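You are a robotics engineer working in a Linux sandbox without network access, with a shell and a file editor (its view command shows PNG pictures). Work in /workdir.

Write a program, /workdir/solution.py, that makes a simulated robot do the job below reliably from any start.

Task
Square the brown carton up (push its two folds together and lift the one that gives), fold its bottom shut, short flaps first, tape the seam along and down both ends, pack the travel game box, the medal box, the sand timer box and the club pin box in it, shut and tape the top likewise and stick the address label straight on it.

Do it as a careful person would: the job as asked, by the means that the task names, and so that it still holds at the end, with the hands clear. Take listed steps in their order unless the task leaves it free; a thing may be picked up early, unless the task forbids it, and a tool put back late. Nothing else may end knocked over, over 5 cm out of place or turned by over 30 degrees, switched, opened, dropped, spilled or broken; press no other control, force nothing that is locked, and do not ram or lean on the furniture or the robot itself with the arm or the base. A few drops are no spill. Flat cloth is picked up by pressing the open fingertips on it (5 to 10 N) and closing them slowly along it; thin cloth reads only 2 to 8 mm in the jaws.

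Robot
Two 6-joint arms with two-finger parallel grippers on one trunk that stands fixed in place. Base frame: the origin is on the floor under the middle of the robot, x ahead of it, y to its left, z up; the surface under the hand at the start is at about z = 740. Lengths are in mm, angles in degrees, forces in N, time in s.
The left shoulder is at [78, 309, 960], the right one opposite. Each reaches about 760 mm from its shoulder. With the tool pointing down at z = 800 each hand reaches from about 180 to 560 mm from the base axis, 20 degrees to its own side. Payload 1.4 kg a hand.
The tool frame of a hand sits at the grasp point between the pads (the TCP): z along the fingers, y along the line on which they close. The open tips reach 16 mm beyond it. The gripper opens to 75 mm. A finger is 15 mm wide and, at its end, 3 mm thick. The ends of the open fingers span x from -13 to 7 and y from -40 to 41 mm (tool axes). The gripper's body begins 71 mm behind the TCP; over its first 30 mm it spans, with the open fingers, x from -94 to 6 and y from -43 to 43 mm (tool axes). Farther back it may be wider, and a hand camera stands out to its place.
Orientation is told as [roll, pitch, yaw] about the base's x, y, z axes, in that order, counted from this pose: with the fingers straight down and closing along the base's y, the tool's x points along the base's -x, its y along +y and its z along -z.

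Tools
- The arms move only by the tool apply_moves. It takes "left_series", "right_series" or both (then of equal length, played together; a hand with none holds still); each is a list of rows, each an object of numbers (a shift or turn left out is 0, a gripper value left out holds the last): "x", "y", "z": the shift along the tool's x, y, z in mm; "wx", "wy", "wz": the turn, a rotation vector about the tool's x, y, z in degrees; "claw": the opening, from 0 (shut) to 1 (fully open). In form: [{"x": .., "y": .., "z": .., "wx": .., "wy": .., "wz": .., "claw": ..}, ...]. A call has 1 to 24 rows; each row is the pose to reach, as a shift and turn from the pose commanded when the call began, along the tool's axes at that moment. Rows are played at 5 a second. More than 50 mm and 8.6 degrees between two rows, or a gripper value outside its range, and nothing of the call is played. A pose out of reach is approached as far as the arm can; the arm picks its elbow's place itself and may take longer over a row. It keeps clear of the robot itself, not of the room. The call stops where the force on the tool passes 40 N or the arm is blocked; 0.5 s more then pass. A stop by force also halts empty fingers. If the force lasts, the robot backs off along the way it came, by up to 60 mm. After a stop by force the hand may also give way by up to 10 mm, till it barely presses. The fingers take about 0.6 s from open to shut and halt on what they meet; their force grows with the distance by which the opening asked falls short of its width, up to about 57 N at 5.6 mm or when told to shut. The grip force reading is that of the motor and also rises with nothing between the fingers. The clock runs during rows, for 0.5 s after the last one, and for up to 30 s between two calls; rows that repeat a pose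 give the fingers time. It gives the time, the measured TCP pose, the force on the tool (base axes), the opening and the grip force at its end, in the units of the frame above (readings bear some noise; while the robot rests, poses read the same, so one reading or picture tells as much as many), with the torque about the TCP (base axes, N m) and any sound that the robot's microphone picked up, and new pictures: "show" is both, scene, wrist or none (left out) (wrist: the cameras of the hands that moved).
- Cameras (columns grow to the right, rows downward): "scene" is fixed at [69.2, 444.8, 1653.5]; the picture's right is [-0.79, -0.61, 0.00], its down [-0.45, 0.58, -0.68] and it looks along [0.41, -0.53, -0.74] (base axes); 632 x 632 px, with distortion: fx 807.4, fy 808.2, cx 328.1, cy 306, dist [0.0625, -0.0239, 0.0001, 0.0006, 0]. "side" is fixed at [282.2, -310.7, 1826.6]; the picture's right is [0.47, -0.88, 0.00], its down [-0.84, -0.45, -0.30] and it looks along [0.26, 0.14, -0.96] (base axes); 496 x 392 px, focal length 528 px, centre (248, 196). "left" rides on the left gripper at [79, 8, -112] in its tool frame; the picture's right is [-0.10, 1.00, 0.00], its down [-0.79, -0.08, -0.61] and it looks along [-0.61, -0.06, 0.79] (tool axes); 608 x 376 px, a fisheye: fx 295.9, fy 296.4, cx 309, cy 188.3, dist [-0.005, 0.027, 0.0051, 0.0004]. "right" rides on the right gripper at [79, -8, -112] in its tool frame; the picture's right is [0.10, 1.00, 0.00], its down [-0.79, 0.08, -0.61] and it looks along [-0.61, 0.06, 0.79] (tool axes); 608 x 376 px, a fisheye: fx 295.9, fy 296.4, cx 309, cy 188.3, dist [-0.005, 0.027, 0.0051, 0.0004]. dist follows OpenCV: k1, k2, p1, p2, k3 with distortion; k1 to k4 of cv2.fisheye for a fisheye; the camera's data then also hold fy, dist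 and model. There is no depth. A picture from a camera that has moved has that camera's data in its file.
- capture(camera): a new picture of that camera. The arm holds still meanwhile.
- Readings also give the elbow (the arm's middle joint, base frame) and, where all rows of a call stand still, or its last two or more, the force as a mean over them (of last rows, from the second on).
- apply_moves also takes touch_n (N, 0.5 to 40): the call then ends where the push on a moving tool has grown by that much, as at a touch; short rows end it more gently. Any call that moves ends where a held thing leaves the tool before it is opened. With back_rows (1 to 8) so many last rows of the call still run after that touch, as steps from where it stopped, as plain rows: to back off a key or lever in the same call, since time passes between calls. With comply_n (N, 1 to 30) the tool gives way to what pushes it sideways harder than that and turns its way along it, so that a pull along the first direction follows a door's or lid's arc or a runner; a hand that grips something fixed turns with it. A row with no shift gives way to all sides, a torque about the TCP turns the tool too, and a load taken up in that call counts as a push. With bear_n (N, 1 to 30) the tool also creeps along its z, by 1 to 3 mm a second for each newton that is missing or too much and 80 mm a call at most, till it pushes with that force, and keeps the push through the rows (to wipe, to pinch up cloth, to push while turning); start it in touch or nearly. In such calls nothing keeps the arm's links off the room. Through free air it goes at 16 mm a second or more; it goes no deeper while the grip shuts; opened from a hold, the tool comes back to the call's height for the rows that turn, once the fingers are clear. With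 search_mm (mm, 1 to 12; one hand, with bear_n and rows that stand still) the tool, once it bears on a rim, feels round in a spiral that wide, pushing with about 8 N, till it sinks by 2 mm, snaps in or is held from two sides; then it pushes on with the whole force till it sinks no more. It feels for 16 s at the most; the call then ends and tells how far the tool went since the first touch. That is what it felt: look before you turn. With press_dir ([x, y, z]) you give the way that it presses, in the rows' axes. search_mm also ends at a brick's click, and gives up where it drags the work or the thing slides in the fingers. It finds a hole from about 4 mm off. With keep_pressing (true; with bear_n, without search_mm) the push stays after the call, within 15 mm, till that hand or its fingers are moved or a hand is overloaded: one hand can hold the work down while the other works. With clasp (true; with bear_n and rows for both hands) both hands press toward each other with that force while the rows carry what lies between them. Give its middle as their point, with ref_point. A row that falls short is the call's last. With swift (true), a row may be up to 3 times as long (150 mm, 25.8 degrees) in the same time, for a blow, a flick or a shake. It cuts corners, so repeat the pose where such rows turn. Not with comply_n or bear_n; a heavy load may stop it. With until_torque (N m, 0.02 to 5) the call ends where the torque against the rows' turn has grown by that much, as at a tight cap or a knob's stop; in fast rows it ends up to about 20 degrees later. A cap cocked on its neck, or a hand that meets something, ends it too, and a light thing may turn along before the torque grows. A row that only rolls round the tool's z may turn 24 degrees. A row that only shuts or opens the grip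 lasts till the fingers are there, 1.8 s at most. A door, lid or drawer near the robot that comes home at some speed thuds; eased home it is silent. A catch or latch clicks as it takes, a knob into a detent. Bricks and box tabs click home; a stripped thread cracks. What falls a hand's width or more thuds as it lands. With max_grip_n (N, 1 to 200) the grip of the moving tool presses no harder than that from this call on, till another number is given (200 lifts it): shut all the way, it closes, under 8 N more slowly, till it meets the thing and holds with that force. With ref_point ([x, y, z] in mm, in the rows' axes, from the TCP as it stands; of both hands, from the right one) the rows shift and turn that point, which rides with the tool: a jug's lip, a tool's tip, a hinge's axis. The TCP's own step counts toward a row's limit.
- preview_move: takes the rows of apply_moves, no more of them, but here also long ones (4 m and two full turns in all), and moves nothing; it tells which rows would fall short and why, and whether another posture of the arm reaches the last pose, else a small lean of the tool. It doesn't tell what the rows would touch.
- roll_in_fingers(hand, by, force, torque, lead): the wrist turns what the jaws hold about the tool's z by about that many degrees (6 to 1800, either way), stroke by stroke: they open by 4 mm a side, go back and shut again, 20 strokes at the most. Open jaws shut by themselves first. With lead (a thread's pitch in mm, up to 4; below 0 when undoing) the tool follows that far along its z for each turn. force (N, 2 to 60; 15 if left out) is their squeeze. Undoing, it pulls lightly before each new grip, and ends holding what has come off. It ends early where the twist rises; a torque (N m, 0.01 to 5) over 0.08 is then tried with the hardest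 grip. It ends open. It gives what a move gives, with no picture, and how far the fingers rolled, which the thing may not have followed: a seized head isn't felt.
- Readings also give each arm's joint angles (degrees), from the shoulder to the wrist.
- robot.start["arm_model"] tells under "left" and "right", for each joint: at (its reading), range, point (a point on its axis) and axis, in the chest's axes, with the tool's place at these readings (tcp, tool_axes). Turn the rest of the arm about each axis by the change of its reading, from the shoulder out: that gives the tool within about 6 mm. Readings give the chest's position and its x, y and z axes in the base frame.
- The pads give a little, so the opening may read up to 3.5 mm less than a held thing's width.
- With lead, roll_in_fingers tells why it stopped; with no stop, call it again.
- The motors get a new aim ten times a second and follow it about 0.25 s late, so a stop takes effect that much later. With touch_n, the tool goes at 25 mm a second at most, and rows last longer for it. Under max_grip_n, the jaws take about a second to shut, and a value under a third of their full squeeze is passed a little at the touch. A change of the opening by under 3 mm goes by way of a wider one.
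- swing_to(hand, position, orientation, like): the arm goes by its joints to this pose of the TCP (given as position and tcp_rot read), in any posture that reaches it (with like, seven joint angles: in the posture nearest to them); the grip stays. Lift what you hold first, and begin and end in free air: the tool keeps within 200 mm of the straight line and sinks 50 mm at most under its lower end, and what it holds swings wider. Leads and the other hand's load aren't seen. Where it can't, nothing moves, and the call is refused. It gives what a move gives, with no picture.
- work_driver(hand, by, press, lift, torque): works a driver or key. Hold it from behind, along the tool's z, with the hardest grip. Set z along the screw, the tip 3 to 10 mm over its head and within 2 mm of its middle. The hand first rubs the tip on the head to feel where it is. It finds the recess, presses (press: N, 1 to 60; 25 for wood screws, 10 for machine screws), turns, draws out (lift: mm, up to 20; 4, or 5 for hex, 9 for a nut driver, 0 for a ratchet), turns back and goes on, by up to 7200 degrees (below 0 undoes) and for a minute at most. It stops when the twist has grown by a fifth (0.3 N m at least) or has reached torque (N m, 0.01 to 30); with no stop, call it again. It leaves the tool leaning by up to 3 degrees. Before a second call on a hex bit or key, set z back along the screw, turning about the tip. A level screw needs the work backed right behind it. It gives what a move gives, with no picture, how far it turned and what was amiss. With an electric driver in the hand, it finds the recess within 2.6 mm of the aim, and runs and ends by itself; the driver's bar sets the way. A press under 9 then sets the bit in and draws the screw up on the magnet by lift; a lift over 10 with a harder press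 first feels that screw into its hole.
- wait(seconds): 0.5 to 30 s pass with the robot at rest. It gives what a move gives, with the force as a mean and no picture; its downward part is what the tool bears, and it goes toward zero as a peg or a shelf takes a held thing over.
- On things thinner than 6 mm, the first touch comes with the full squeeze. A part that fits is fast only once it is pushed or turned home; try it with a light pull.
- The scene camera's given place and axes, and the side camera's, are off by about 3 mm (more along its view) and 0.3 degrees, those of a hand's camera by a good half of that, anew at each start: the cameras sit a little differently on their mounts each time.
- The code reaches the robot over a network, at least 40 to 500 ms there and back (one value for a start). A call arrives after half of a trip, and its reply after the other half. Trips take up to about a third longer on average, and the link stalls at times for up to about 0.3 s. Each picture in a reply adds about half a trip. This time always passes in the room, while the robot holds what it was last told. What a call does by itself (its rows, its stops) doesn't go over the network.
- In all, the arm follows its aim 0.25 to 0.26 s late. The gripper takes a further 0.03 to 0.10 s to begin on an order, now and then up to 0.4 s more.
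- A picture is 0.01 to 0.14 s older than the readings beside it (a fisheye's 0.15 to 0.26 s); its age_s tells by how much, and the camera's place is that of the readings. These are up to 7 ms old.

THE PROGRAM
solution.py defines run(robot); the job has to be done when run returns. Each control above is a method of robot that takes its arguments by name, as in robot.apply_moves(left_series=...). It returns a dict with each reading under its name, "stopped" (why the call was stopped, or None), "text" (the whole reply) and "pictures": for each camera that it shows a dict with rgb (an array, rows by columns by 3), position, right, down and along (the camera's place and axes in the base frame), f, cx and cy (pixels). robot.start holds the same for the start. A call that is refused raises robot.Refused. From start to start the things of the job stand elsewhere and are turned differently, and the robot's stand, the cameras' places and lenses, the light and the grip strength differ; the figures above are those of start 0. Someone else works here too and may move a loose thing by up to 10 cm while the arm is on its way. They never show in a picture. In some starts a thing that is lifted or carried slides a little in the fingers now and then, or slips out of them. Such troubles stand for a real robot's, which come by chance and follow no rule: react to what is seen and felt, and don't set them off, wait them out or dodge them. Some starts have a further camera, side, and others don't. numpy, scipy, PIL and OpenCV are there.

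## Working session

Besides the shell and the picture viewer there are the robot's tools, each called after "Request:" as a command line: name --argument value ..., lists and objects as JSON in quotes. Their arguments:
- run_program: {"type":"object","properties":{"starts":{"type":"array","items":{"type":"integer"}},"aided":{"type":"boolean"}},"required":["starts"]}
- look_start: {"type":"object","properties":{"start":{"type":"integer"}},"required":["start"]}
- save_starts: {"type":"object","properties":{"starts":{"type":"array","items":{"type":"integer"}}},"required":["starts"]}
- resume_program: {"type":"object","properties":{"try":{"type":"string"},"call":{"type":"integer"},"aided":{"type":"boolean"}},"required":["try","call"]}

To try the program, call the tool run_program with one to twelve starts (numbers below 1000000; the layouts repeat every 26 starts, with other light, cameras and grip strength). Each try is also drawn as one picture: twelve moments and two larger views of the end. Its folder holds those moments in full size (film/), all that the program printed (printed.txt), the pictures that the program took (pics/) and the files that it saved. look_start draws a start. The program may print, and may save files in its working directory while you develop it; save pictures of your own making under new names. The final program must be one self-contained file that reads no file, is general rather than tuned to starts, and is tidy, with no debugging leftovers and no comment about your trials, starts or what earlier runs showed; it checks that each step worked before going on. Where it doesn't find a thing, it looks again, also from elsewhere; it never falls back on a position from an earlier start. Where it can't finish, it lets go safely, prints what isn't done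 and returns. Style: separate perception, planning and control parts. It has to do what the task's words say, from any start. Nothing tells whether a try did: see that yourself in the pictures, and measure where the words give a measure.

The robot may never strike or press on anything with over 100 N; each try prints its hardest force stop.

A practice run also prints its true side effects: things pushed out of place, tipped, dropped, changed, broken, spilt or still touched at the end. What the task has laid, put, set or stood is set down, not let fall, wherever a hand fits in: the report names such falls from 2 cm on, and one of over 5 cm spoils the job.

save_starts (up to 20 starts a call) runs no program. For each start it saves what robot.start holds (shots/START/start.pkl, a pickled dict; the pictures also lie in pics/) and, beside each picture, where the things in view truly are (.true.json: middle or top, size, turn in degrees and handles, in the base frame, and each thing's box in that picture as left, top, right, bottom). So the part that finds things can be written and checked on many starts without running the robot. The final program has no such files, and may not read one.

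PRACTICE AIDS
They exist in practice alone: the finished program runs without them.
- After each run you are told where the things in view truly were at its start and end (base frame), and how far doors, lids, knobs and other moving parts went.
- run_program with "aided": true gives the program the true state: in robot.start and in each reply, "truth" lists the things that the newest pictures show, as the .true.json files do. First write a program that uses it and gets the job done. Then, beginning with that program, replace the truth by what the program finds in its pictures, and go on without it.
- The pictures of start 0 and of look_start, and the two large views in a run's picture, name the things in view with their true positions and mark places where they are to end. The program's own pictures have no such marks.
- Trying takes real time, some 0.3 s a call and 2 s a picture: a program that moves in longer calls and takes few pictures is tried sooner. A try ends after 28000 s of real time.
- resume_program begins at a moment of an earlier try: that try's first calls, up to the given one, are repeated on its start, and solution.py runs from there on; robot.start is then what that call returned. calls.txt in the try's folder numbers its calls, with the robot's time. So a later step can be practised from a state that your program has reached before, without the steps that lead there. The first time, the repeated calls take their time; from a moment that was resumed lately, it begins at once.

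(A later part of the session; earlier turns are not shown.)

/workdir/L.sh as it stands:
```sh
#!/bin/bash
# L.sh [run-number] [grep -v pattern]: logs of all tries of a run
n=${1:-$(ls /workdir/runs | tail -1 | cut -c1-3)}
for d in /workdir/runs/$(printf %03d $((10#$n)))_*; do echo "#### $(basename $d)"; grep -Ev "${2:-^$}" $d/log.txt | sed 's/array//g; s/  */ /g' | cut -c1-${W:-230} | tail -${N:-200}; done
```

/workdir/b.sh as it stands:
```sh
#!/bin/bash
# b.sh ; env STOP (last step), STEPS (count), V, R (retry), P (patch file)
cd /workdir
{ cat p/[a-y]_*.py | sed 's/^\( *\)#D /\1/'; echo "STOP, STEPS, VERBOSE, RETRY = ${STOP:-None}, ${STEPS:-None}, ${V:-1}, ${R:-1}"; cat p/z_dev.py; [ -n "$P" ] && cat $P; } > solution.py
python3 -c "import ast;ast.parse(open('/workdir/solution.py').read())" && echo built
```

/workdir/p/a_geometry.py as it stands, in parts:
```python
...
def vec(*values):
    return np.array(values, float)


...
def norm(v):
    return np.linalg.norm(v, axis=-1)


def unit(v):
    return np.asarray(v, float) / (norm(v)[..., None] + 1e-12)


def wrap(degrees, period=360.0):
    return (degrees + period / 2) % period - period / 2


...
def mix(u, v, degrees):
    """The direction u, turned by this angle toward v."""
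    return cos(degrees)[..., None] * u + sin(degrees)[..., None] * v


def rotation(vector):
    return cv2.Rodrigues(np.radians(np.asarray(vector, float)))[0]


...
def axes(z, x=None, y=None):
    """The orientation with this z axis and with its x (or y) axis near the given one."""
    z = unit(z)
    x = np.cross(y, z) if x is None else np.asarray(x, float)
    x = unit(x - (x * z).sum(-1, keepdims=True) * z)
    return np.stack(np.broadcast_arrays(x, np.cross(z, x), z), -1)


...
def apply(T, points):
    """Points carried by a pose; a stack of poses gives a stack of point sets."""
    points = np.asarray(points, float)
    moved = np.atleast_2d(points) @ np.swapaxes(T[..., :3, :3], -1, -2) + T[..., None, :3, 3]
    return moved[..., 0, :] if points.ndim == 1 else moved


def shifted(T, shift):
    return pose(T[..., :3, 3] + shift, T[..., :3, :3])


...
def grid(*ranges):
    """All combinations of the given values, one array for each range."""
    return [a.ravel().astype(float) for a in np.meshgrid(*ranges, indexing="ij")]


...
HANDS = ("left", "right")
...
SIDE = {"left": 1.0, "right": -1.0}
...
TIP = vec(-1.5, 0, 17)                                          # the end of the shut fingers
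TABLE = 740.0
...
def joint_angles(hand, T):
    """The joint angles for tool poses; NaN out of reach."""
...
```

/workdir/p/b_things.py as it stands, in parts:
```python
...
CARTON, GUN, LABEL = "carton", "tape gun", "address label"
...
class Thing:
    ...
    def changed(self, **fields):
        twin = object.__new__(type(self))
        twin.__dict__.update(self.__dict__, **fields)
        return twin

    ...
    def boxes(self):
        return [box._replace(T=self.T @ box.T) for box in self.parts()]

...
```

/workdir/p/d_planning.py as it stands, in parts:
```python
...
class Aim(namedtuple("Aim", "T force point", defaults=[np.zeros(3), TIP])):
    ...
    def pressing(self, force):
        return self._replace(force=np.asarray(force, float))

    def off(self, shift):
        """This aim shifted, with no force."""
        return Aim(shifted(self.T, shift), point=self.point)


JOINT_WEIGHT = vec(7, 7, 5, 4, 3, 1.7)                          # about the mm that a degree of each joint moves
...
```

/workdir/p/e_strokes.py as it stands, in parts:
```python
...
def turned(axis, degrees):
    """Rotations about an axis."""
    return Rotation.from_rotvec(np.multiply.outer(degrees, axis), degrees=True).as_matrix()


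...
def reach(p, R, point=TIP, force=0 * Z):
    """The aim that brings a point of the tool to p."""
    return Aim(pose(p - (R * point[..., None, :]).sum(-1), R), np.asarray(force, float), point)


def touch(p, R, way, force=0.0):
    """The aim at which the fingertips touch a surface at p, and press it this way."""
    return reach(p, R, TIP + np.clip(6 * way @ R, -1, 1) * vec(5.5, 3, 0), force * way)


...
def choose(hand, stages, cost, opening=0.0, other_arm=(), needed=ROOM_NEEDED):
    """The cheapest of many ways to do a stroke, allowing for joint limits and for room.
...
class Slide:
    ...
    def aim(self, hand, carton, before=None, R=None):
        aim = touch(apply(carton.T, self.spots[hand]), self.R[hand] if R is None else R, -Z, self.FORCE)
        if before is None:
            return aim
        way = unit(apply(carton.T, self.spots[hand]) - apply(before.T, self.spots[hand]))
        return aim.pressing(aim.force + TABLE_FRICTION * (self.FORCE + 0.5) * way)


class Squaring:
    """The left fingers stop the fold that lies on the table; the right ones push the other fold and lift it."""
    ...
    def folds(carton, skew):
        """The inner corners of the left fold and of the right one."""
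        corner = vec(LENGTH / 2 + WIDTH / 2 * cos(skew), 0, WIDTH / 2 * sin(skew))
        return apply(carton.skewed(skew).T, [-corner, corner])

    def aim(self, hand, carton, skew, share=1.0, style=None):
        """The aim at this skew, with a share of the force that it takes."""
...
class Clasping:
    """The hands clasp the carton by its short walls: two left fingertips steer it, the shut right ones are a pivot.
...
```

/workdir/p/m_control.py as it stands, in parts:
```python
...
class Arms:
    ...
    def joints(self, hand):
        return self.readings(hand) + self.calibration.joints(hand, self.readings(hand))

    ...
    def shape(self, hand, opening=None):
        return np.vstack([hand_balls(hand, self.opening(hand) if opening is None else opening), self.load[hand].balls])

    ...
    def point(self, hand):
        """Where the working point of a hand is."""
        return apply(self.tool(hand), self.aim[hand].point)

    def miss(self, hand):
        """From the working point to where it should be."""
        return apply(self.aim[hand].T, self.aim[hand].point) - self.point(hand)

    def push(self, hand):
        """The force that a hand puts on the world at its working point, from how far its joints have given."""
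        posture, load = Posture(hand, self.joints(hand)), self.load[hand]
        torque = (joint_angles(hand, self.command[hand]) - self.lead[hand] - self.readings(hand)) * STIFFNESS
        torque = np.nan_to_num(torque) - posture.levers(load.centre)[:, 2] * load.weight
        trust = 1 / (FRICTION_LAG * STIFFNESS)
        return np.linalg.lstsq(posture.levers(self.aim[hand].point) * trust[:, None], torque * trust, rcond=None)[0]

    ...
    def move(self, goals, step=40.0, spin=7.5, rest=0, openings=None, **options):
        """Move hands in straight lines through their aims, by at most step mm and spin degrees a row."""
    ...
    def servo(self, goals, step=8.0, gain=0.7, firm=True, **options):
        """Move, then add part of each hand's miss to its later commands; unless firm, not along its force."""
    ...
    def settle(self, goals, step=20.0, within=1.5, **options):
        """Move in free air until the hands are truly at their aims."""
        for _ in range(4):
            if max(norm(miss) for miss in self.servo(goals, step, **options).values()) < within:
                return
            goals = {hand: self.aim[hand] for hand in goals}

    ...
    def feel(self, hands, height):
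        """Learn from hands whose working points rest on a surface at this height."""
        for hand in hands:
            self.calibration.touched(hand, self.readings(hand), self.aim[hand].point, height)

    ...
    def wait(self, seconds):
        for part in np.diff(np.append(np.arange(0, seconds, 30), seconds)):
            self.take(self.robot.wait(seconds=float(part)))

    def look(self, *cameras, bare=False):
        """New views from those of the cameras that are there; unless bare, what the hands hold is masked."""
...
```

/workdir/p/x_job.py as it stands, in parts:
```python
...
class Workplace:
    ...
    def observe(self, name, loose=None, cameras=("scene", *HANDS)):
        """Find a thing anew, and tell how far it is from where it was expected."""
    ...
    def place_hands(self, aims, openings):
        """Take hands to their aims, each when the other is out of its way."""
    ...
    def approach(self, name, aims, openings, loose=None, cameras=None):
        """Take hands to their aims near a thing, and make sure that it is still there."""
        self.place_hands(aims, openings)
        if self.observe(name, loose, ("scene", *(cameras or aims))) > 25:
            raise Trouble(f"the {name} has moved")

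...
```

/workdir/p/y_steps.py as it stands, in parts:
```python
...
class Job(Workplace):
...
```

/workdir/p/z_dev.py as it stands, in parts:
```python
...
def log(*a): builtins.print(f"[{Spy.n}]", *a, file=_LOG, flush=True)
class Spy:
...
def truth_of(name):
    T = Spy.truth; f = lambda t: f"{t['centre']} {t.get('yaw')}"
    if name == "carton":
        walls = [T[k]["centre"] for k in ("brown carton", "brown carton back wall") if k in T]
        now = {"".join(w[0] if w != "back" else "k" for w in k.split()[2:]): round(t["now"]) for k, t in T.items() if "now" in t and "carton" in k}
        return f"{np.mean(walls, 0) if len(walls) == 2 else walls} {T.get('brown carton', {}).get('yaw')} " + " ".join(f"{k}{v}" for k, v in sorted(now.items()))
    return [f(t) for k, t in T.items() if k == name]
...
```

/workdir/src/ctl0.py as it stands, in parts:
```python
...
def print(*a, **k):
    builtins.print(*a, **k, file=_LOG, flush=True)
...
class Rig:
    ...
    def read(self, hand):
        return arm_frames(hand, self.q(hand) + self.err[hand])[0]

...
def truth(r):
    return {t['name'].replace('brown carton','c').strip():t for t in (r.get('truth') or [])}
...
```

```bash
cd /workdir; cat > exp/x50.py <<'E'
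def _square(self):
    arms, plan = self.arms, Squaring(self.carton, self.boxes(CARTON))
    log("style", plan.style)
    along = self.carton.T[:3, 0]
    self.approach(CARTON, {hand: plan.aim(hand, self.carton, 2).off(-14 * SIDE[hand] * along + 40 * Z) for hand in HANDS}, dict.fromkeys(HANDS, 0))
    carton = self.carton
    low, high = Squaring.folds(carton, 2)
    def right(p, tilt, force=0 * Z):
        lean, flip = plan.style["right"]
        R = turned(along, lean) @ axes(mix(-Z, -along, tilt), y=flip * along)
        return reach(p, R, TIP + vec(-1.5, -3 * flip, 0), force)
    left = plan.aim("left", carton, 2, 0)
    arms.settle({"left": left.off(8 * Z - 8 * along), "right": right(high + 14 * along, 25)})
    arms.move({"left": touch(apply(left.T, TIP) * [1, 1, 0] + TABLE * Z - 8 * along, left.T[:3, :3], -Z, 3),
               "right": touch((high + 14 * along) * [1, 1, 0] + TABLE * Z, right(high, 25).T[:3, :3], -Z, 3)}, step=6, rest=2)
    log("rise", [round(arms.point(hand)[2] - TABLE, 1) for hand in HANDS], "fold", high[2] - TABLE)
    arms.feel(HANDS, TABLE)
    log("rise", [round(arms.point(hand)[2] - TABLE, 1) for hand in HANDS])
    arms.move({"left": [left.off(3 * Z - 8 * along), left.off(3 * Z + 2 * along), left._replace(T=shifted(left.T, 2 * along))]}, step=6)
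    left = left._replace(T=shifted(left.T, 2 * along))
    for tilt, dz in ((25, -5), (25, 0), (25, 2.5), (25, -2.5), (10, -5)):
        arms.settle({"left": left, "right": right(high + 10 * along + dz * Z, tilt)}, within=4)
        arms.settle({"right": right(high + 10 * along + dz * Z, tilt)}, within=0.8)
        arms.move({"right": right(high - 14 * along + dz * Z, tilt)}, step=5, rest=1)
        p = arms.point("right"); log("variant", tilt, dz, "contact", (p - high) @ along, p[2] - high[2], "left", arms.miss("left"))
        for force in (6, 10, 14):
            way = unit(low - high - 13 * Z)
            arms.move({"left": left.pressing(force * along - 3 * Z), "right": [right(p, tilt, -force * along), right(p + 13 * Z - along, tilt, force * way + 0.5 * Z)] if force == 6 else right(p + 13 * Z - along, tilt, force * way + 0.5 * Z)}, step=5, rest=1)
            arms.look("scene"); log("   ", force, arms.miss("right"), arms.push("right"), truth_of(CARTON)[:28], {k: (t["now"], t["centre"][2]) for k, t in Spy.truth.items() if k.endswith(" wall")})
            if Spy.truth.get("brown carton left wall", {}).get("now", 0) > 4: break
        arms.move({"left": left, "right": [right(p, tilt), right(p + 12 * along, tilt)]}, step=6)
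def _turn(self, rolls):
    arms = self.arms
    for tilt, opening in ((50, 14), (25, 0), (-25, 0), (25, 50), (0, 0), (50, 0)):
        carton = self.carton; boxes = self.boxes(CARTON)
        plan = Clasping.__new__(Clasping); plan.R = {}; plan.opening = {"left": 72.0, "right": opening}; arm = ()
        try:
            for hand in HANDS:
                spin, tl = grid(range(0, 360, 15), range(-30, 1, 10) if hand == "left" else (tilt,))
                R = axes(mix(SIDE[hand] * X, np.cross(SIDE[hand] * X, mix(Y, Z, spin)), tl), y=mix(Y, Z, spin))
                stages = [(plan.aim(hand, carton, R=R), boxes + carton.boxes()), (plan.aim(hand, carton, back=30, R=R), boxes)]
                choice = choose(hand, stages, np.abs(wrap(spin - 90, 180)) / (1 if hand == "left" else 20), plan.opening[hand], arm)
                plan.R[hand], arm = R[choice.index], choice.arm
                log("cfg", hand, spin[choice.index], tl[choice.index], opening)
        except Trouble as e:
            log("skip", tilt, opening, e); continue
        self.place_hands({hand: plan.aim(hand, carton, back=30) for hand in HANDS}, plan.opening)
        arms.settle({hand: plan.aim(hand, carton, back=8) for hand in HANDS}, within=2.5)
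        arms.move({hand: [plan.aim(hand, carton), plan.aim(hand, carton, 1)] for hand in HANDS}, step=5)
        up = carton.changed(T=shifted(carton.T, 20 * Z))
        arms.move({hand: plan.aim(hand, up, 1, lifted=True) for hand in HANDS}, step=10, rest=1)
        arms.look("scene"); log("   ", *[(arms.miss(h), arms.push(h)) for h in HANDS]); log("   ", {k[13:]: (t["now"], t["centre"]) for k, t in Spy.truth.items() if k.endswith(" wall")})
        arms.move({hand: [plan.aim(hand, carton, 1), plan.aim(hand, carton, back=4), plan.aim(hand, carton, back=30)] for hand in HANDS}, step=10)
        self.observe(CARTON, {"skew": range(74, 110, 8)})
Job.square, Job.turn = _square, _turn
E
STEPS=1 R=0 P=exp/x50.py ./b.sh; cut -c1-200 dry.log
```

```text
built
 0 (440,-170, -57) clL S(533,-298, -92)(513,-278, -90) taR taR FAIL [tape the bottom] ("a pose is out of the left arm's reach") tape>lay_tape>move>play>play>commands:79 | 215 calls 68 pics 516s cpu 7
 1  taR taR trL trR meL meR saL saR clR taR taR | 515 calls 177 pics 1147s cpu 20
 2  trL meL taR taR trL trR meL meR saL saR clL clR taR taR | 550 calls 189 pics 1216s cpu 25
 3  trL meL S(454,-189, -91)(434,-209, -70) taR taR trL trR meL meR saL saR clL clR taR taR | 562 calls 195 pics 1256s cpu 25
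 4  meL saL clL S(495,-218, -9)(395,-218, -80) taR taR trL trR meL meR saR clL clR taR taR | 567 calls 195 pics 1252s cpu 24
 5  meL taR taR trL trR meL meR saL saR clL clR taR taR FAIL [stick the label on] ('the right arm finds no free way') label>watch>travel>route:60 | 513 calls 175 pics 1121s cpu 52
 6  trL meL taR taR trL trR meL meR saL saR clL clR taR taR | 553 calls 189 pics 1231s cpu 22
 7  trL FAIL [square the carton up] ('the right hand has no reach') square>lay_out>clear>parking>transfer>plan:49 | 13 calls 4 pics 21s cpu 1
 8  FAIL [square the carton up] ('the right hand has no reach') square>lay_out>clear>parking>transfer>plan:49 | 2 calls 0 pics 4s cpu 2
 9 (440,-170, -57) meL clL S(535,-260, -90)(495,-260, -90) taR taR FAIL [tape the bottom] ("a pose is out of the left arm's reach") tape>lay_tape>move>play>play>commands:79 | 229 calls 72 pics 549s cp
10  trL clL FAIL [tape the bottom] ('the right hand has no reach') tape>ready_gun>turning_gun>transfer>plan:49 | 166 calls 54 pics 398s cpu 4
11  trL S(485,-210, -90)(505,-210, -80) taR taR trL trR meR meR saL saR clL clR taR taR | 549 calls 191 pics 1222s cpu 22
12  trL clR taR trL trR meL meR saR saR clR taR | 520 calls 177 pics 1161s cpu 22
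13  trL meL clR taR FAIL [turn it over] ('the left hand has no room or no reach') turn>carry>__init__>choose:65 | 244 calls 80 pics 577s cpu 8
14  meL clL S(435,-210, -90)(455,-210, -80) taR taR trL trR meL meR saL saR clL clR taR taR | 557 calls 195 pics 1226s cpu 23
15  trL saL taR taR trR FAIL [pack the medal box] ('the right hand has no room or no reach') pack>packing>transfer>plan>choose:65 | 274 calls 102 pics 631s cpu 11
16  trL saL taR taR trL trR meL meR saL saR clR taR taR | 542 calls 185 pics 1207s cpu 31
17  trL meL clL S(496,-333, -77)(496,-293, -77) taR trL trR meL meR saL saR clL clR taR | 550 calls 191 pics 1217s cpu 24
18  trL meR saL S(531,-318, -73)(451,-318, -73) taR taR trR trR meR saL saR clL clR taR taR | 561 calls 195 pics 1235s cpu 23
19  trL S(385,-260, -90)(405,-260, -80) taR taR trL trR FAIL [pack the medal box] ('the right hand has no reach') pack>packing>transfer>plan:49 | 281 calls 108 pics 640s cpu 13
20  trL meL taR taR trR trR meL meR saL saR clL clR taR taR | 554 calls 189 pics 1221s cpu 31
21  meL clL S(422,-310, -83)(402,-330, -80) taR taR FAIL [turn it over] ('the left hand has no room or no reach') turn>carry>__init__>choose:65 | 248 calls 86 pics 577s cpu 9
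22  trL clL S(421,-269, -49)(421,-249, -80) taR taR trL trR meR saL saR clL clR taR taR | 546 calls 191 pics 1210s cpu 23
23  FAIL [square the carton up] ('there is no room to square the carton') square>lay_out>squaring_place:236 | 2 calls 0 pics 4s cpu 2
24  FAIL [square the carton up] ('the right hand has no reach') square>lay_out>clear>parking>transfer>plan:49 | 2 calls 0 pics 4s cpu 1
25  trL saL S(515,-229, -70)(455,-149, -80) taR taR trL trR meL meR saL saR clL clR taR taR FAIL [stick the label on] ('the right arm finds no free way') label>watch>travel>route:60 | 536 calls 185 pi
```

Request:
resume_program --try "050_start27" --call 25 --aided true

```text
start 27: the program ran to its end; ended at 123 s after 71 calls; force stops 0; side effects: prize carton is still touched; prize carton left is still touched; picture: runs/051_start27/film.png
truly, at the start (base frame, mm): brown carton middle [360.0, -188.0, 742.0], turned -89.0 degrees; travel game box middle [500.0, 101.0, 757.0], turned -171.0 degrees; brown carton inside top [316.0, -189.0, 818.0], turned -89.0 degrees; medal box middle [473.0, 218.0, 753.0], turned -105.0 degrees; sand timer box middle [291.0, 223.0, 757.0], turned 99.0 degrees; club pin box middle [322.0, 82.0, 752.0], turned -174.0 degrees; address label middle [611.0, 100.0, 815.0], turned -88.0 degrees; brown carton left wall middle [360.0, -153.0, 748.0], turned to 2.0 degrees (shut 90.0, open 0.0); brown carton left bottom flap middle [275.0, -155.0, 748.0], turned to 0.0 degrees (shut 90.0, open 0.0); brown carton left top flap middle [445.0, -151.0, 748.0], turned to 0.0 degrees (shut 90.0, open 0.0); brown carton front bottom flap middle [272.0, -190.0, 742.0], turned to 0.0 degrees (shut 90.0, open 0.0); brown carton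 front top flap middle [449.0, -186.0, 742.0], turned to 0.0 degrees (shut 90.0, open 0.0); brown carton back wall middle [364.0, -338.0, 751.0], turned to 178.0 degrees (shut 90.0, open 0.0); brown carton back bottom flap middle [275.0, -340.0, 751.0], turned to 0.0 degrees (shut 90.0, open 0.0); brown carton back top flap middle [453.0, -335.0, 751.0], turned to 0.0 degrees (shut 90.0, open 0.0); label feeder middle [646.0, 101.0, 777.0], turned -88.0 degrees
truly, at the end (base frame, mm): brown carton middle [377.0, -189.0, 742.0], turned -88.0 degrees; travel game box middle [500.0, 101.0, 757.0], turned -171.0 degrees; brown carton inside top [332.0, -190.0, 818.0], turned -88.0 degrees; medal box middle [473.0, 218.0, 753.0], turned -105.0 degrees; sand timer box middle [291.0, 223.0, 757.0], turned 99.0 degrees; club pin box middle [322.0, 82.0, 752.0], turned -174.0 degrees; address label middle [611.0, 100.0, 815.0], turned -88.0 degrees; brown carton left wall middle [376.0, -154.0, 748.0], turned to 2.0 degrees (shut 90.0, open 0.0); brown carton right wall middle [382.0, -374.0, 744.0], turned to 2.0 degrees (shut 90.0, open 0.0); brown carton left bottom flap middle [291.0, -156.0, 748.0], turned to 0.0 degrees (shut 90.0, open 0.0); brown carton right bottom flap middle [297.0, -377.0, 744.0], turned to -0.0 degrees (shut 90.0, open 0.0); brown carton back wall middle [381.0, -339.0, 751.0], turned to 178.0 degrees (shut 90.0, open 0.0); brown carton left top flap middle [461.0, -151.0, 748.0], turned to 0.0 degrees (shut 90.0, open 0.0); brown carton front bottom flap middle [288.0, -192.0, 742.0], turned to 0.1 degrees (shut 90.0, open 0.0); brown carton back bottom flap middle [292.0, -342.0, 751.0], turned to 0.0 degrees (shut 90.0, open 0.0); brown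 carton front top flap middle [466.0, -186.0, 742.0], turned to 0.0 degrees (shut 90.0, open 0.0)
truly, parts that move: brown carton left wall turns from 90 (shut) to 0 (open) degrees: 2 at the start, 2 to 9 on the way, 2 at the end; brown carton left bottom flap turns from 90 (shut) to 0 (open) degrees: 0 at the start, 0 to 0 on the way, 0 at the end; brown carton left top flap turns from 90 (shut) to 0 (open) degrees: 0 at the start, 0 to 0 on the way, 0 at the end; brown carton front bottom flap turns from 90 (shut) to 0 (open) degrees: 0 at the start, 0 to 0.1 on the way, 0.1 at the end; brown carton front top flap turns from 90 (shut) to 0 (open) degrees: 0 at the start, 0 to 0 on the way, 0 at the end; brown carton back wall turns from 90 (shut) to 0 (open) degrees: 178 at the start, 171 to 178 on the way, 178 at the end; brown carton back bottom flap turns from 90 (shut) to 0 (open) degrees: 0 at the start, 0 to 0 on the way, 0 at the end; brown carton back top flap turns from 90 (shut) to 0 (open) degrees: 0 at the start, 0 to 0 on the way, 0 at the end
all done 96 123.0
```

Request:
resume_program --try "050_start38" --call 97 --aided true

```text
start 38: the program ran to its end; ended at 241 s after 20 calls; force stops 0; side effects: none; picture: runs/052_start38/film.png
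truly, at the start (base frame, mm): brown carton middle [421.0, -206.0, 742.0], turned -75.0 degrees; travel game box middle [465.0, 37.0, 757.0], turned -105.0 degrees; brown carton inside top [378.0, -217.0, 818.0], turned -75.0 degrees; medal box middle [557.0, 198.0, 753.0], turned -170.0 degrees; sand timer box middle [412.0, 163.0, 757.0], turned -64.0 degrees; club pin box middle [350.0, -14.0, 752.0], turned -39.0 degrees; address label middle [667.0, 47.0, 815.0], turned -67.0 degrees; brown carton left bottom flap middle [330.0, -193.0, 748.0], turned to 0.0 degrees (shut 90.0, open 0.0); brown carton left wall middle [412.0, -172.0, 748.0], turned to 2.0 degrees (shut 90.0, open 0.0); brown carton front bottom flap middle [335.0, -228.0, 742.0], turned to 0.0 degrees (shut 90.0, open 0.0); brown carton left top flap middle [495.0, -150.0, 748.0], turned to 0.0 degrees (shut 90.0, open 0.0); brown carton front top flap middle [507.0, -183.0, 742.0], turned to 0.0 degrees (shut 90.0, open 0.0); brown carton back bottom flap middle [373.0, -373.0, 751.0], turned to 0.0 degrees (shut 90.0, open 0.0); brown carton back wall middle [459.0, -351.0, 751.0], turned to 178.0 degrees (shut 90.0, open 0.0); brown carton back top flap middle [545.0, -328.0, 751.0], turned to 0.0 degrees (shut 90.0, open 0.0); label feeder middle [699.0, 61.0, 777.0], turned -67.0 degrees
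truly, at the end (base frame, mm): brown carton middle [418.0, -204.0, 742.0], turned -76.0 degrees; travel game box middle [427.0, 278.0, 757.0], turned -29.0 degrees; brown carton inside top [374.0, -215.0, 818.0], turned -76.0 degrees; medal box middle [557.0, 198.0, 753.0], turned -170.0 degrees; sand timer box middle [412.0, 163.0, 757.0], turned -64.0 degrees; club pin box middle [350.0, 128.0, 752.0], turned -60.0 degrees; address label middle [667.0, 47.0, 815.0], turned -67.0 degrees; brown carton left wall middle [390.0, -95.0, 819.0], turned to 90.5 degrees (shut 90.0, open 0.0); brown carton right wall middle [445.0, -312.0, 819.0], turned to 90.5 degrees (shut 90.0, open 0.0); brown carton left bottom flap middle [308.0, -116.0, 819.0], turned to -0.0 degrees (shut 90.0, open 0.0); brown carton right bottom flap middle [362.0, -332.0, 819.0], turned to 0.0 degrees (shut 90.0, open 0.0); brown carton right top flap middle [527.0, -291.0, 819.0], turned to 0.0 degrees (shut 90.0, open 0.0); brown carton left top flap middle [472.0, -74.0, 819.0], turned to -0.0 degrees (shut 90.0, open 0.0); brown carton back wall middle [417.0, -203.0, 895.0], turned to 89.5 degrees (shut 90.0, open 0.0); brown carton back bottom flap middle [331.0, -224.0, 895.0], turned to 0.0 degrees (shut 90.0, open 0.0); brown carton front bottom flap middle [331.0, -226.0, 742.0], turned to 0.2 degrees (shut 90.0, open 0.0)
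truly, parts that move: brown carton left bottom flap turns from 90 (shut) to 0 (open) degrees: 0 at the start, 0 to 0 on the way, -0 at the end; brown carton left wall turns from 90 (shut) to 0 (open) degrees: 2 at the start, 2 to 135 on the way, 90.5 at the end; brown carton front bottom flap turns from 90 (shut) to 0 (open) degrees: 0 at the start, 0 to 0.2 on the way, 0.2 at the end; brown carton left top flap turns from 90 (shut) to 0 (open) degrees: 0 at the start, 0 to 0 on the way, -0 at the end; brown carton front top flap turns from 90 (shut) to 0 (open) degrees: 0 at the start, 0 to 0 on the way, 0 at the end; brown carton back bottom flap turns from 90 (shut) to 0 (open) degrees: 0 at the start, 0 to 0 on the way, 0 at the end; brown carton back wall turns from 90 (shut) to 0 (open) degrees: 178 at the start, 45 to 178 on the way, 89.5 at the end; brown carton back top flap turns from 90 (shut) to 0 (open) degrees: 0 at the start, 0 to 0 on the way, 0 at the end
all done 117 239.7
```

```bash
cd /workdir; for r in 51 52; do W=210 ./L.sh $r 'locate|learnt|truth'; done
```

```text
#### 051_start27
[0] resumed /workdir/runs/050_start27/steps.pkl 25 0.0
[25] == 1 square the carton up t=45
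[25] style {'right': (np.float64(5.0), np.float64(-1.0)), 'left': (np.float64(15.0), np.float64(-1.0))}
[32] rise [np.float64(-2.0), np.float64(-2.1)] fold 8.734924505375147
[32] rise [np.float64(-0.4), np.float64(-0.2)]
[38] variant 25 -5 contact -6.750348385356587 -5.345686258623118 left [ 1. -3.7 0.3]
[40] 6 [-2.2 -0.3 -0.2] [-0.1 6.1 -0.4] [ 366.5 -259.5 753. ] -87.0 {'brown carton right wall': (2.0, 754.0), 'brown carton left wall': (2.0, 751.0), 'brown carton back wall': (178.0, 760.0)}
[42] 10 [-2.7 -1.8 -4.1] [-0.2 10. -1.5] [ 366.5 -259.5 754.5] -87.0 {'brown carton right wall': (2.0, 757.0), 'brown carton left wall': (2.0, 752.0), 'brown carton back wall': (178.0, 762.0)}
[44] 14 [-5.6 -1.7 -4.4] [-0.7 13.8 -1.1] [ 368.5 -261.5 754.5] -87.0 {'brown carton right wall': (2.0, 757.0), 'brown carton left wall': (2.0, 752.0), 'brown carton back wall': (178.0, 762.0)}
[51] variant 25 0 contact -2.290030994909773 -0.4787753888933821 left [-1.6 1. -0.2]
[53] 6 [-0.9 -1. -0.4] [ 0. 6. -0.1] [ 370. -263.5 753. ] -88.0 {'brown carton left wall': (2.0, 751.0), 'brown carton right wall': (2.0, 755.0), 'brown carton back wall': (178.0, 760.0)}
[55] 10 [-1.5 -2.8 -3.4] [-0.2 9.8 -0.7] [ 370. -263.5 754.5] -88.0 {'brown carton left wall': (2.1, 752.0), 'brown carton right wall': (2.1, 757.0), 'brown carton back wall': (177.9, 762.0)}
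[57] 14 [-0.6 -4.5 -5. ] [-0.3 13.7 -1.5] [ 369.5 -263. 755. ] -88.0 {'brown carton left wall': (8.6, 757.0), 'brown carton right wall': (8.6, 753.0), 'brown carton back wall': (171.4, 768.0)}
[64] variant 25 2.5 contact -2.339331563871064 -1.105254668708767 left [-1.5 0.6 0. ]
[66] 6 [-0.4 -0.4 3.1] [0. 5.8 0.1] [ 371.5 -263.5 751. ] -88.0 {'brown carton left wall': (2.0, 750.0), 'brown carton right wall': (2.0, 751.0), 'brown carton back wall': (178.0, 757.0)}
[68] 10 [-0.7 -2.2 -0.2] [-0.2 9.6 -0.4] [ 371.5 -263.5 752.5] -88.0 {'brown carton left wall': (2.5, 751.0), 'brown carton right wall': (2.5, 753.0), 'brown carton back wall': (177.5, 760.0)}
[70] 14 [-1.1 -4.1 -1.9] [-0.4 13.4 -1. ] [ 371.5 -263. 753. ] -88.0 {'brown carton left wall': (7.1, 755.0), 'brown carton right wall': (7.2, 751.0), 'brown carton back wall': (172.8, 764.0)}
[77] variant 25 -2.5 contact -2.1509206610627087 -0.8337144828125247 left [-1.8 0.8 -0.1]
[79] 6 [-1.5 -1.4 -4.8] [-0.1 5.4 -0.5] [ 372.5 -263.5 754. ] -88.0 {'brown carton left wall': (2.0, 752.0), 'brown carton right wall': (2.0, 756.0), 'brown carton back wall': (178.0, 762.0)}
[81] 10 [-1.4 -2.5 -7.2] [-0.2 9.5 -1.6] [ 372.5 -263.5 755.5] -88.0 {'brown carton left wall': (2.5, 753.0), 'brown carton right wall': (2.5, 758.0), 'brown carton back wall': (177.5, 764.0)}
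[83] 14 [-1. -4.7 -7.6] [-0.3 13.1 -1.6] [ 372. -263. 755.5] -88.0 {'brown carton left wall': (9.0, 758.0), 'brown carton right wall': (9.0, 753.0), 'brown carton back wall': (171.0, 769.0)}
[89] variant 10 -5 contact -1.5060196813619922 -5.475366567955007 left [-1.3 0.8 0.4]
[91] 6 [-0.2 -1.4 0.3] [-0. 5.8 0.9] [ 379. -263.5 753. ] -88.0 {'brown carton right wall': (2.0, 754.0), 'brown carton left wall': (2.0, 751.0), 'brown carton back wall': (178.0, 760.0)}
[93] 10 [-0.3 -2.5 -2.1] [-0.1 9.6 -1.5] [ 379. -263.5 753.5] -88.0 {'brown carton right wall': (2.0, 756.0), 'brown carton left wall': (2.0, 752.0), 'brown carton back wall': (178.0, 761.0)}
[95] 14 [ 1. -4.5 -2.8] [-0.1 13.4 -1.7] [ 378.5 -263.5 754.5] -88.0 {'brown carton right wall': (2.0, 757.0), 'brown carton left wall': (2.0, 752.0), 'brown carton back wall': (178.0, 762.0)}
[96] done, cpu 2 wall 289 {'apply_moves': [53, 170.8], 'capture': [18, 33.0]}
#### 052_start38
[0] resumed /workdir/runs/050_start38/steps.pkl 97 0.01
[97] == 2 stand it bottom up t=214
[97] cfg left 285.0 -20.0 14
[97] cfg right 60.0 50.0 14
[103] (([-2.9, 2. , -0.1]), ([ 1.1, -5.3, 0.2])) (([ 2.6, -4.4, -2.4]), ([-1.2, 5.5, 0.4]))
[103] {'left wall': (95.0, [393.0, -97.0, 838.0]), 'right wall': (95.0, [445.0, -314.0, 819.0]), 'back wall': (85.0, [419.0, -206.0, 905.0])}
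[107] cfg left 285.0 -20.0 0
[107] skip 25 0 the right hand has no room or no reach
[107] cfg left 285.0 -20.0 0
[107] skip -25 0 the right hand has no room or no reach
[107] cfg left 285.0 -20.0 50
[107] skip 25 50 the right hand has no room or no reach
[107] cfg left 285.0 -20.0 0
[107] skip 0 0 the right hand has no room or no reach
[107] cfg left 285.0 -20.0 0
[107] cfg right 45.0 50.0 0
[113] (([-0. , 2.9, -1.8]), ([ 1.3, -5.4, -0.2])) (([ 2.4, -5.2, -3.2]), ([-0.3, 5.9, 0.1]))
[113] {'left wall': (96.1, [391.0, -95.0, 840.0]), 'right wall': (96.1, [444.0, -311.0, 819.0]), 'back wall': (83.9, [417.0, -202.0, 906.0])}
[117] done, cpu 2 wall 461 {'apply_moves': [12, 44.4], 'capture': [8, 14.2]}
```

```bash
cd /workdir; python3 - <<'E'
s=open('exp/x50.py').read()
s=s[:s.index('def _turn')]+'''def _turn(self, rolls):
    arms = self.arms
    for cfg in (((-25, 0, 0), (50, 72, 0)), ((25, 0, 0), (50, 0, 0)), ((50, 0, 0), (50, 0, 0)), ((50, 72, 0), (50, 0, 0)), ((0, 0, 25), (50, 0, 0)), ((38, 0, 0), (50, 0, 0))):
        cfg = dict(zip(HANDS, cfg))
        carton = self.carton; boxes = self.boxes(CARTON)
        plan = Clasping.__new__(Clasping); plan.R = {}; plan.opening = {h: cfg[h][1] for h in HANDS}; arm = ()
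        try:
            for hand in HANDS:
                spin, tl = grid(range(0, 360, 15), (cfg[hand][0],))
                R = axes(mix(SIDE[hand] * X, np.cross(SIDE[hand] * X, mix(Y, Z, spin)), tl), y=mix(Y, Z, spin)) @ rotation(cfg[hand][2] * X)
                stages = [(plan.aim(hand, carton, R=R), boxes + carton.boxes()), (plan.aim(hand, carton, back=30, R=R), boxes)]
                near = np.nan_to_num(norm((joint_angles(hand, stages[0][0].T) - arms.joints(hand)) * JOINT_WEIGHT)) / 60
                choice = choose(hand, stages, near, plan.opening[hand], arm, needed=2)
                plan.R[hand], arm = R[choice.index], choice.arm
                log("cfg", hand, spin[choice.index], cfg[hand])
        except Trouble as e:
            log("skip", cfg, e); continue
        self.place_hands({hand: plan.aim(hand, carton, back=30) for hand in HANDS}, plan.opening)
        arms.servo({hand: plan.aim(hand, carton, back=8) for hand in HANDS}, step=20)
        arms.move({hand: [plan.aim(hand, carton), plan.aim(hand, carton, 1)] for hand in HANDS}, step=8)
        up = carton.changed(T=shifted(carton.T, 20 * Z))
        arms.move({hand: plan.aim(hand, up, 1, lifted=True) for hand in HANDS}, step=20)
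        for _ in range(2):
            arms.look("scene"); log("   ", round(Spy.now, 1), {k[13:]: (t["now"], t["centre"]) for k, t in Spy.truth.items() if k.endswith(" wall")})
            if not _: arms.wait(1)
        log("   ", *[(arms.miss(h), arms.push(h)) for h in HANDS])
        arms.move({hand: [plan.aim(hand, carton, 1), plan.aim(hand, carton, back=4), plan.aim(hand, carton, back=30)] for hand in HANDS}, step=15)
        self.observe(CARTON, {"skew": range(74, 110, 8)})
Job.square, Job.turn = _square, _turn
'''
open('exp/x50.py','w').write(s)
E
STEPS=1 R=0 P=exp/x50.py ./b.sh; ls -l --time-style=full-iso runs/044_*/log.txt | cut -c38-100; for d in runs/044_*; do stat -c '%w %n' $d/log.txt; done | cut -c12-19,36-
```

```text
built
4 00:28:27.008329004 +0000 runs/044_start26/log.txt
4 00:29:00.113592946 +0000 runs/044_start27/log.txt
4 00:28:25.657249633 +0000 runs/044_start30/log.txt
4 00:29:03.476553873 +0000 runs/044_start33/log.txt
4 00:28:24.776811999 +0000 runs/044_start36/log.txt
4 00:28:27.242166273 +0000 runs/044_start47/log.txt
4 00:29:01.783086607 +0000 runs/044_start48/log.txt
4 00:29:06.076152851 +0000 runs/044_start51/log.txt
00:27:07 runs/044_start26/log.txt
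00:27:57 runs/044_start27/log.txt
00:27:07 runs/044_start30/log.txt
00:27:56 runs/044_start33/log.txt
00:27:06 runs/044_start36/log.txt
00:27:06 runs/044_start47/log.txt
00:27:55 runs/044_start48/log.txt
00:27:54 runs/044_start51/log.txt
```

Request:
resume_program --try "050_start38" --call 97 --aided true

```text
start 38: the program ran to its end; ended at 245 s after 24 calls; force stops 0; side effects: none; picture: runs/053_start38/film.png
truly, at the start (base frame, mm): brown carton middle [421.0, -206.0, 742.0], turned -75.0 degrees; travel game box middle [465.0, 37.0, 757.0], turned -105.0 degrees; brown carton inside top [378.0, -217.0, 818.0], turned -75.0 degrees; medal box middle [557.0, 198.0, 753.0], turned -170.0 degrees; sand timer box middle [412.0, 163.0, 757.0], turned -64.0 degrees; club pin box middle [350.0, -14.0, 752.0], turned -39.0 degrees; address label middle [667.0, 47.0, 815.0], turned -67.0 degrees; brown carton left bottom flap middle [330.0, -193.0, 748.0], turned to 0.0 degrees (shut 90.0, open 0.0); brown carton left wall middle [412.0, -172.0, 748.0], turned to 2.0 degrees (shut 90.0, open 0.0); brown carton front bottom flap middle [335.0, -228.0, 742.0], turned to 0.0 degrees (shut 90.0, open 0.0); brown carton left top flap middle [495.0, -150.0, 748.0], turned to 0.0 degrees (shut 90.0, open 0.0); brown carton front top flap middle [507.0, -183.0, 742.0], turned to 0.0 degrees (shut 90.0, open 0.0); brown carton back bottom flap middle [373.0, -373.0, 751.0], turned to 0.0 degrees (shut 90.0, open 0.0); brown carton back wall middle [459.0, -351.0, 751.0], turned to 178.0 degrees (shut 90.0, open 0.0); brown carton back top flap middle [545.0, -328.0, 751.0], turned to 0.0 degrees (shut 90.0, open 0.0); label feeder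 middle [699.0, 61.0, 777.0], turned -67.0 degrees
truly, at the end (base frame, mm): brown carton middle [424.0, -232.0, 742.0], turned -77.0 degrees; travel game box middle [427.0, 278.0, 757.0], turned -29.0 degrees; medal box middle [557.0, 198.0, 753.0], turned -170.0 degrees; sand timer box middle [412.0, 163.0, 757.0], turned -64.0 degrees; club pin box middle [350.0, 128.0, 752.0], turned -60.0 degrees; address label middle [667.0, 47.0, 815.0], turned -67.0 degrees; brown carton right wall middle [449.0, -338.0, 819.0], turned to 92.7 degrees (shut 90.0, open 0.0); brown carton left wall middle [398.0, -120.0, 819.0], turned to 92.7 degrees (shut 90.0, open 0.0); brown carton right bottom flap middle [366.0, -357.0, 818.0], turned to 0.0 degrees (shut 90.0, open 0.0); brown carton right top flap middle [532.0, -319.0, 818.0], turned to 0.0 degrees (shut 90.0, open 0.0); brown carton left top flap middle [481.0, -101.0, 819.0], turned to -0.0 degrees (shut 90.0, open 0.0); brown carton left bottom flap middle [315.0, -139.0, 819.0], turned to -0.0 degrees (shut 90.0, open 0.0); brown carton back wall middle [423.0, -225.0, 895.0], turned to 87.3 degrees (shut 90.0, open 0.0); brown carton back bottom flap middle [336.0, -246.0, 895.0], turned to 0.0 degrees (shut 90.0, open 0.0); brown carton back top flap middle [509.0, -205.0, 895.0], turned to 0.0 degrees (shut 90.0, open 0.0); brown carton front bottom flap middle [338.0, -253.0, 742.0], turned to 0.0 degrees (shut 90.0, open 0.0)
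truly, parts that move: brown carton left bottom flap turns from 90 (shut) to 0 (open) degrees: 0 at the start, 0 to 0 on the way, -0 at the end; brown carton left wall turns from 90 (shut) to 0 (open) degrees: 2 at the start, 2 to 106.5 on the way, 92.7 at the end; brown carton front bottom flap turns from 90 (shut) to 0 (open) degrees: 0 at the start, 0 to 0 on the way, 0 at the end; brown carton left top flap turns from 90 (shut) to 0 (open) degrees: 0 at the start, 0 to 0 on the way, -0 at the end; brown carton front top flap turns from 90 (shut) to 0 (open) degrees: 0 at the start, 0 to 0 on the way, 0 at the end; brown carton back bottom flap turns from 90 (shut) to 0 (open) degrees: 0 at the start, 0 to 0 on the way, 0 at the end; brown carton back wall turns from 90 (shut) to 0 (open) degrees: 178 at the start, 73.5 to 178 on the way, 87.3 at the end; brown carton back top flap turns from 90 (shut) to 0 (open) degrees: 0 at the start, 0 to 0 on the way, 0 at the end
all done 121 244.2
```

```bash
cd /workdir; for r in 53; do W=210 ./L.sh $r 'locate|learnt|truth|cfg right 45'; done
```

```text
#### 053_start38
[0] resumed /workdir/runs/052_start38/steps.pkl 97 0.01
[97] == 2 stand it bottom up t=214
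[97] cfg left 315.0 (-25, 0, 0)
[97] cfg right 30.0 (50, 72, 0)
[103] 225.6 {'left wall': (98.7, [395.0, -98.0, 838.0]), 'right wall': (98.7, [442.0, -316.0, 819.0]), 'back wall': (81.3, [418.0, -202.0, 905.0])}
[105] 227.5 {'left wall': (98.8, [395.0, -98.0, 838.0]), 'right wall': (98.8, [442.0, -316.0, 819.0]), 'back wall': (81.2, [418.0, -202.0, 905.0])}
[105] (([-3.3, 2.1, -2.5]), ([ 1.1, -5.3, 0.3])) (([ 3.5, -4.7, -2.2]), ([-1.1, 5.5, 0.5]))
[109] skip {'left': (25, 0, 0), 'right': (50, 0, 0)} the left hand has no room or no reach
[109] skip {'left': (50, 0, 0), 'right': (50, 0, 0)} the left hand has no room or no reach
[109] skip {'left': (50, 72, 0), 'right': (50, 0, 0)} the left hand has no room or no reach
[109] cfg left 30.0 (0, 0, 25)
[109] cfg right 15.0 (50, 0, 0)
[115] 240.2 {'left wall': (105.8, [397.0, -98.0, 842.0]), 'right wall': (105.8, [441.0, -316.0, 820.0]), 'back wall': (74.2, [417.0, -194.0, 907.0])}
[117] 242.1 {'left wall': (106.5, [397.0, -98.0, 842.0]), 'right wall': (106.5, [441.0, -316.0, 820.0]), 'back wall': (73.5, [416.0, -194.0, 907.0])}
[117] (([ 0. , 3.2, -5.4]), ([ 1.1, -5.8, 0.3])) (([ 3.3, -7.7, -6.2]), ([-1. , 4.9, 0.4]))
[121] skip {'left': (38, 0, 0), 'right': (50, 0, 0)} the left hand has no room or no reach
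[121] done, cpu 2 wall 80 {'apply_moves': [12, 47.1], 'capture': [10, 22.0], 'wait': [2, 7.7]}
```

```bash
cd /workdir; ls runs/053_start38/pics | head -40; ls runs/053_start38/film; cat pu.py | head -40
```

```text
120_right.json
120_right.png
127_scene.json
127_scene.png
129_scene.json
129_scene.png
131_scene.json
131_scene.png
132_left.json
132_left.png
133_right.json
133_right.png
139_scene.json
139_scene.png
141_scene.json
141_scene.png
143_scene.json
143_scene.png
144_left.json
144_left.png
145_right.json
145_right.png
00_214s.png
01_226s.png
02_226s.png
03_226s.png
04_228s.png
05_230s.png
06_230s.png
07_240s.png
08_242s.png
09_244s.png
10_244s.png
11_245s.png
import sys,os,json,glob,pickle,time
def log(*a): print(*a)
for _f in sorted(glob.glob('/workdir/p/[a-y]_*.py')): exec(compile(open(_f).read().replace('#D ','' if os.environ.get('D') and _f[11] in os.environ['D'] else '#'),_f,'exec'))
np.set_printoptions(precision=1,suppress=True,linewidth=180)
def show(ims,cols=2,scale=1):
    ims=[cv2.resize(i,None,fx=scale,fy=scale,interpolation=cv2.INTER_AREA if scale<1 else cv2.INTER_CUBIC) for i in ims]
    rows=[ims[i:i+cols] for i in range(0,len(ims),cols)]
    rows=[np.hstack([np.pad(i,((0,max(j.shape[0] for j in r)-i.shape[0]),(0,0),(0,0))) for i in r]) for r in rows]
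    W=max(r.shape[1] for r in rows)
    cv2.imwrite('/workdir/view/a.jpg',np.vstack([np.pad(r,((0,0),(0,W-r.shape[1]),(0,0))) for r in rows]),[cv2.IMWRITE_JPEG_QUALITY,90])
def overlay(v,things,zoom=1,mask=True,tag=''):
    im=cv2.resize(v.rgb[:,:,::-1].copy(),None,fx=zoom,fy=zoom,interpolation=cv2.INTER_CUBIC)
    if mask:
        cs,_=cv2.findContours(np.uint8(v.blind),cv2.RETR_LIST,cv2.CHAIN_APPROX_SIMPLE); cv2.drawContours(im,[(c*zoom).astype(np.int32) for c in cs],-1,(255,255,0),1)
    for t in things:
        if t is None: continue
        for u in (v.project(outline(t,v).points)+.5)*zoom-.5:
            if np.abs(u).max()<3000: cv2.circle(im,(int(u[0]*8),int(u[1]*8)),7,(255,0,255),-1,cv2.LINE_AA,3)
    cv2.putText(im,str(tag),(4,16),0,.55,(0,0,255),2)
    return im
def start_views(s,cams=('scene','side','left','right')):
    S=pickle.load(open(f'/workdir/shots/{s}/start.pkl','rb')); cal=Calibration()
    J={h:np.delete(S[h+'_joint angles'],2) for h in HANDS}
    return [View(c,S['pictures'][c],J,{h:(75,np.zeros((0,4))) for h in HANDS},cal) for c in cams]
def start_truth(s):
    T={}
    for c in ('scene','side','left','right'): T.update({t['name']:t for t in json.load(open(f'/workdir/shots/{s%26}/pics/000_{c}.true.json'))['things']})
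    return T
def true_place(T,n):
    if n not in T: return None
    t=T[n]; c=vec(*t['centre']); yaw=t['yaw']
    if n=='brown carton': c=c+75*level(yaw)
    if n=='address label': yaw+=90
    return c,yaw
def err(thing,T,n):
    if thing is None: return 'NONE'.ljust(12)
    p=true_place(T,n)
    if p is None: return '?'.ljust(12)
    d=thing.centre-p[0]; return f"{d[0]:3.0f},{d[1]:3.0f},{wrap(thing.yaw-p[1],180 if 'box' in n else 360):3.0f} "
def run_views(d,cal=None,fresh=False):
```

```bash
cd /workdir; python3 - <<'E'
import cv2,numpy as np
a=cv2.imread('runs/053_start38/pics/127_scene.png'); b=cv2.imread('runs/053_start38/film/03_226s.png'); print(b.shape)
b=cv2.resize(b,(int(b.shape[1]*632/b.shape[0]),632))
cv2.imwrite('view/a.jpg',np.hstack([a,b]))
E
```

```text
(400, 640, 3)
```

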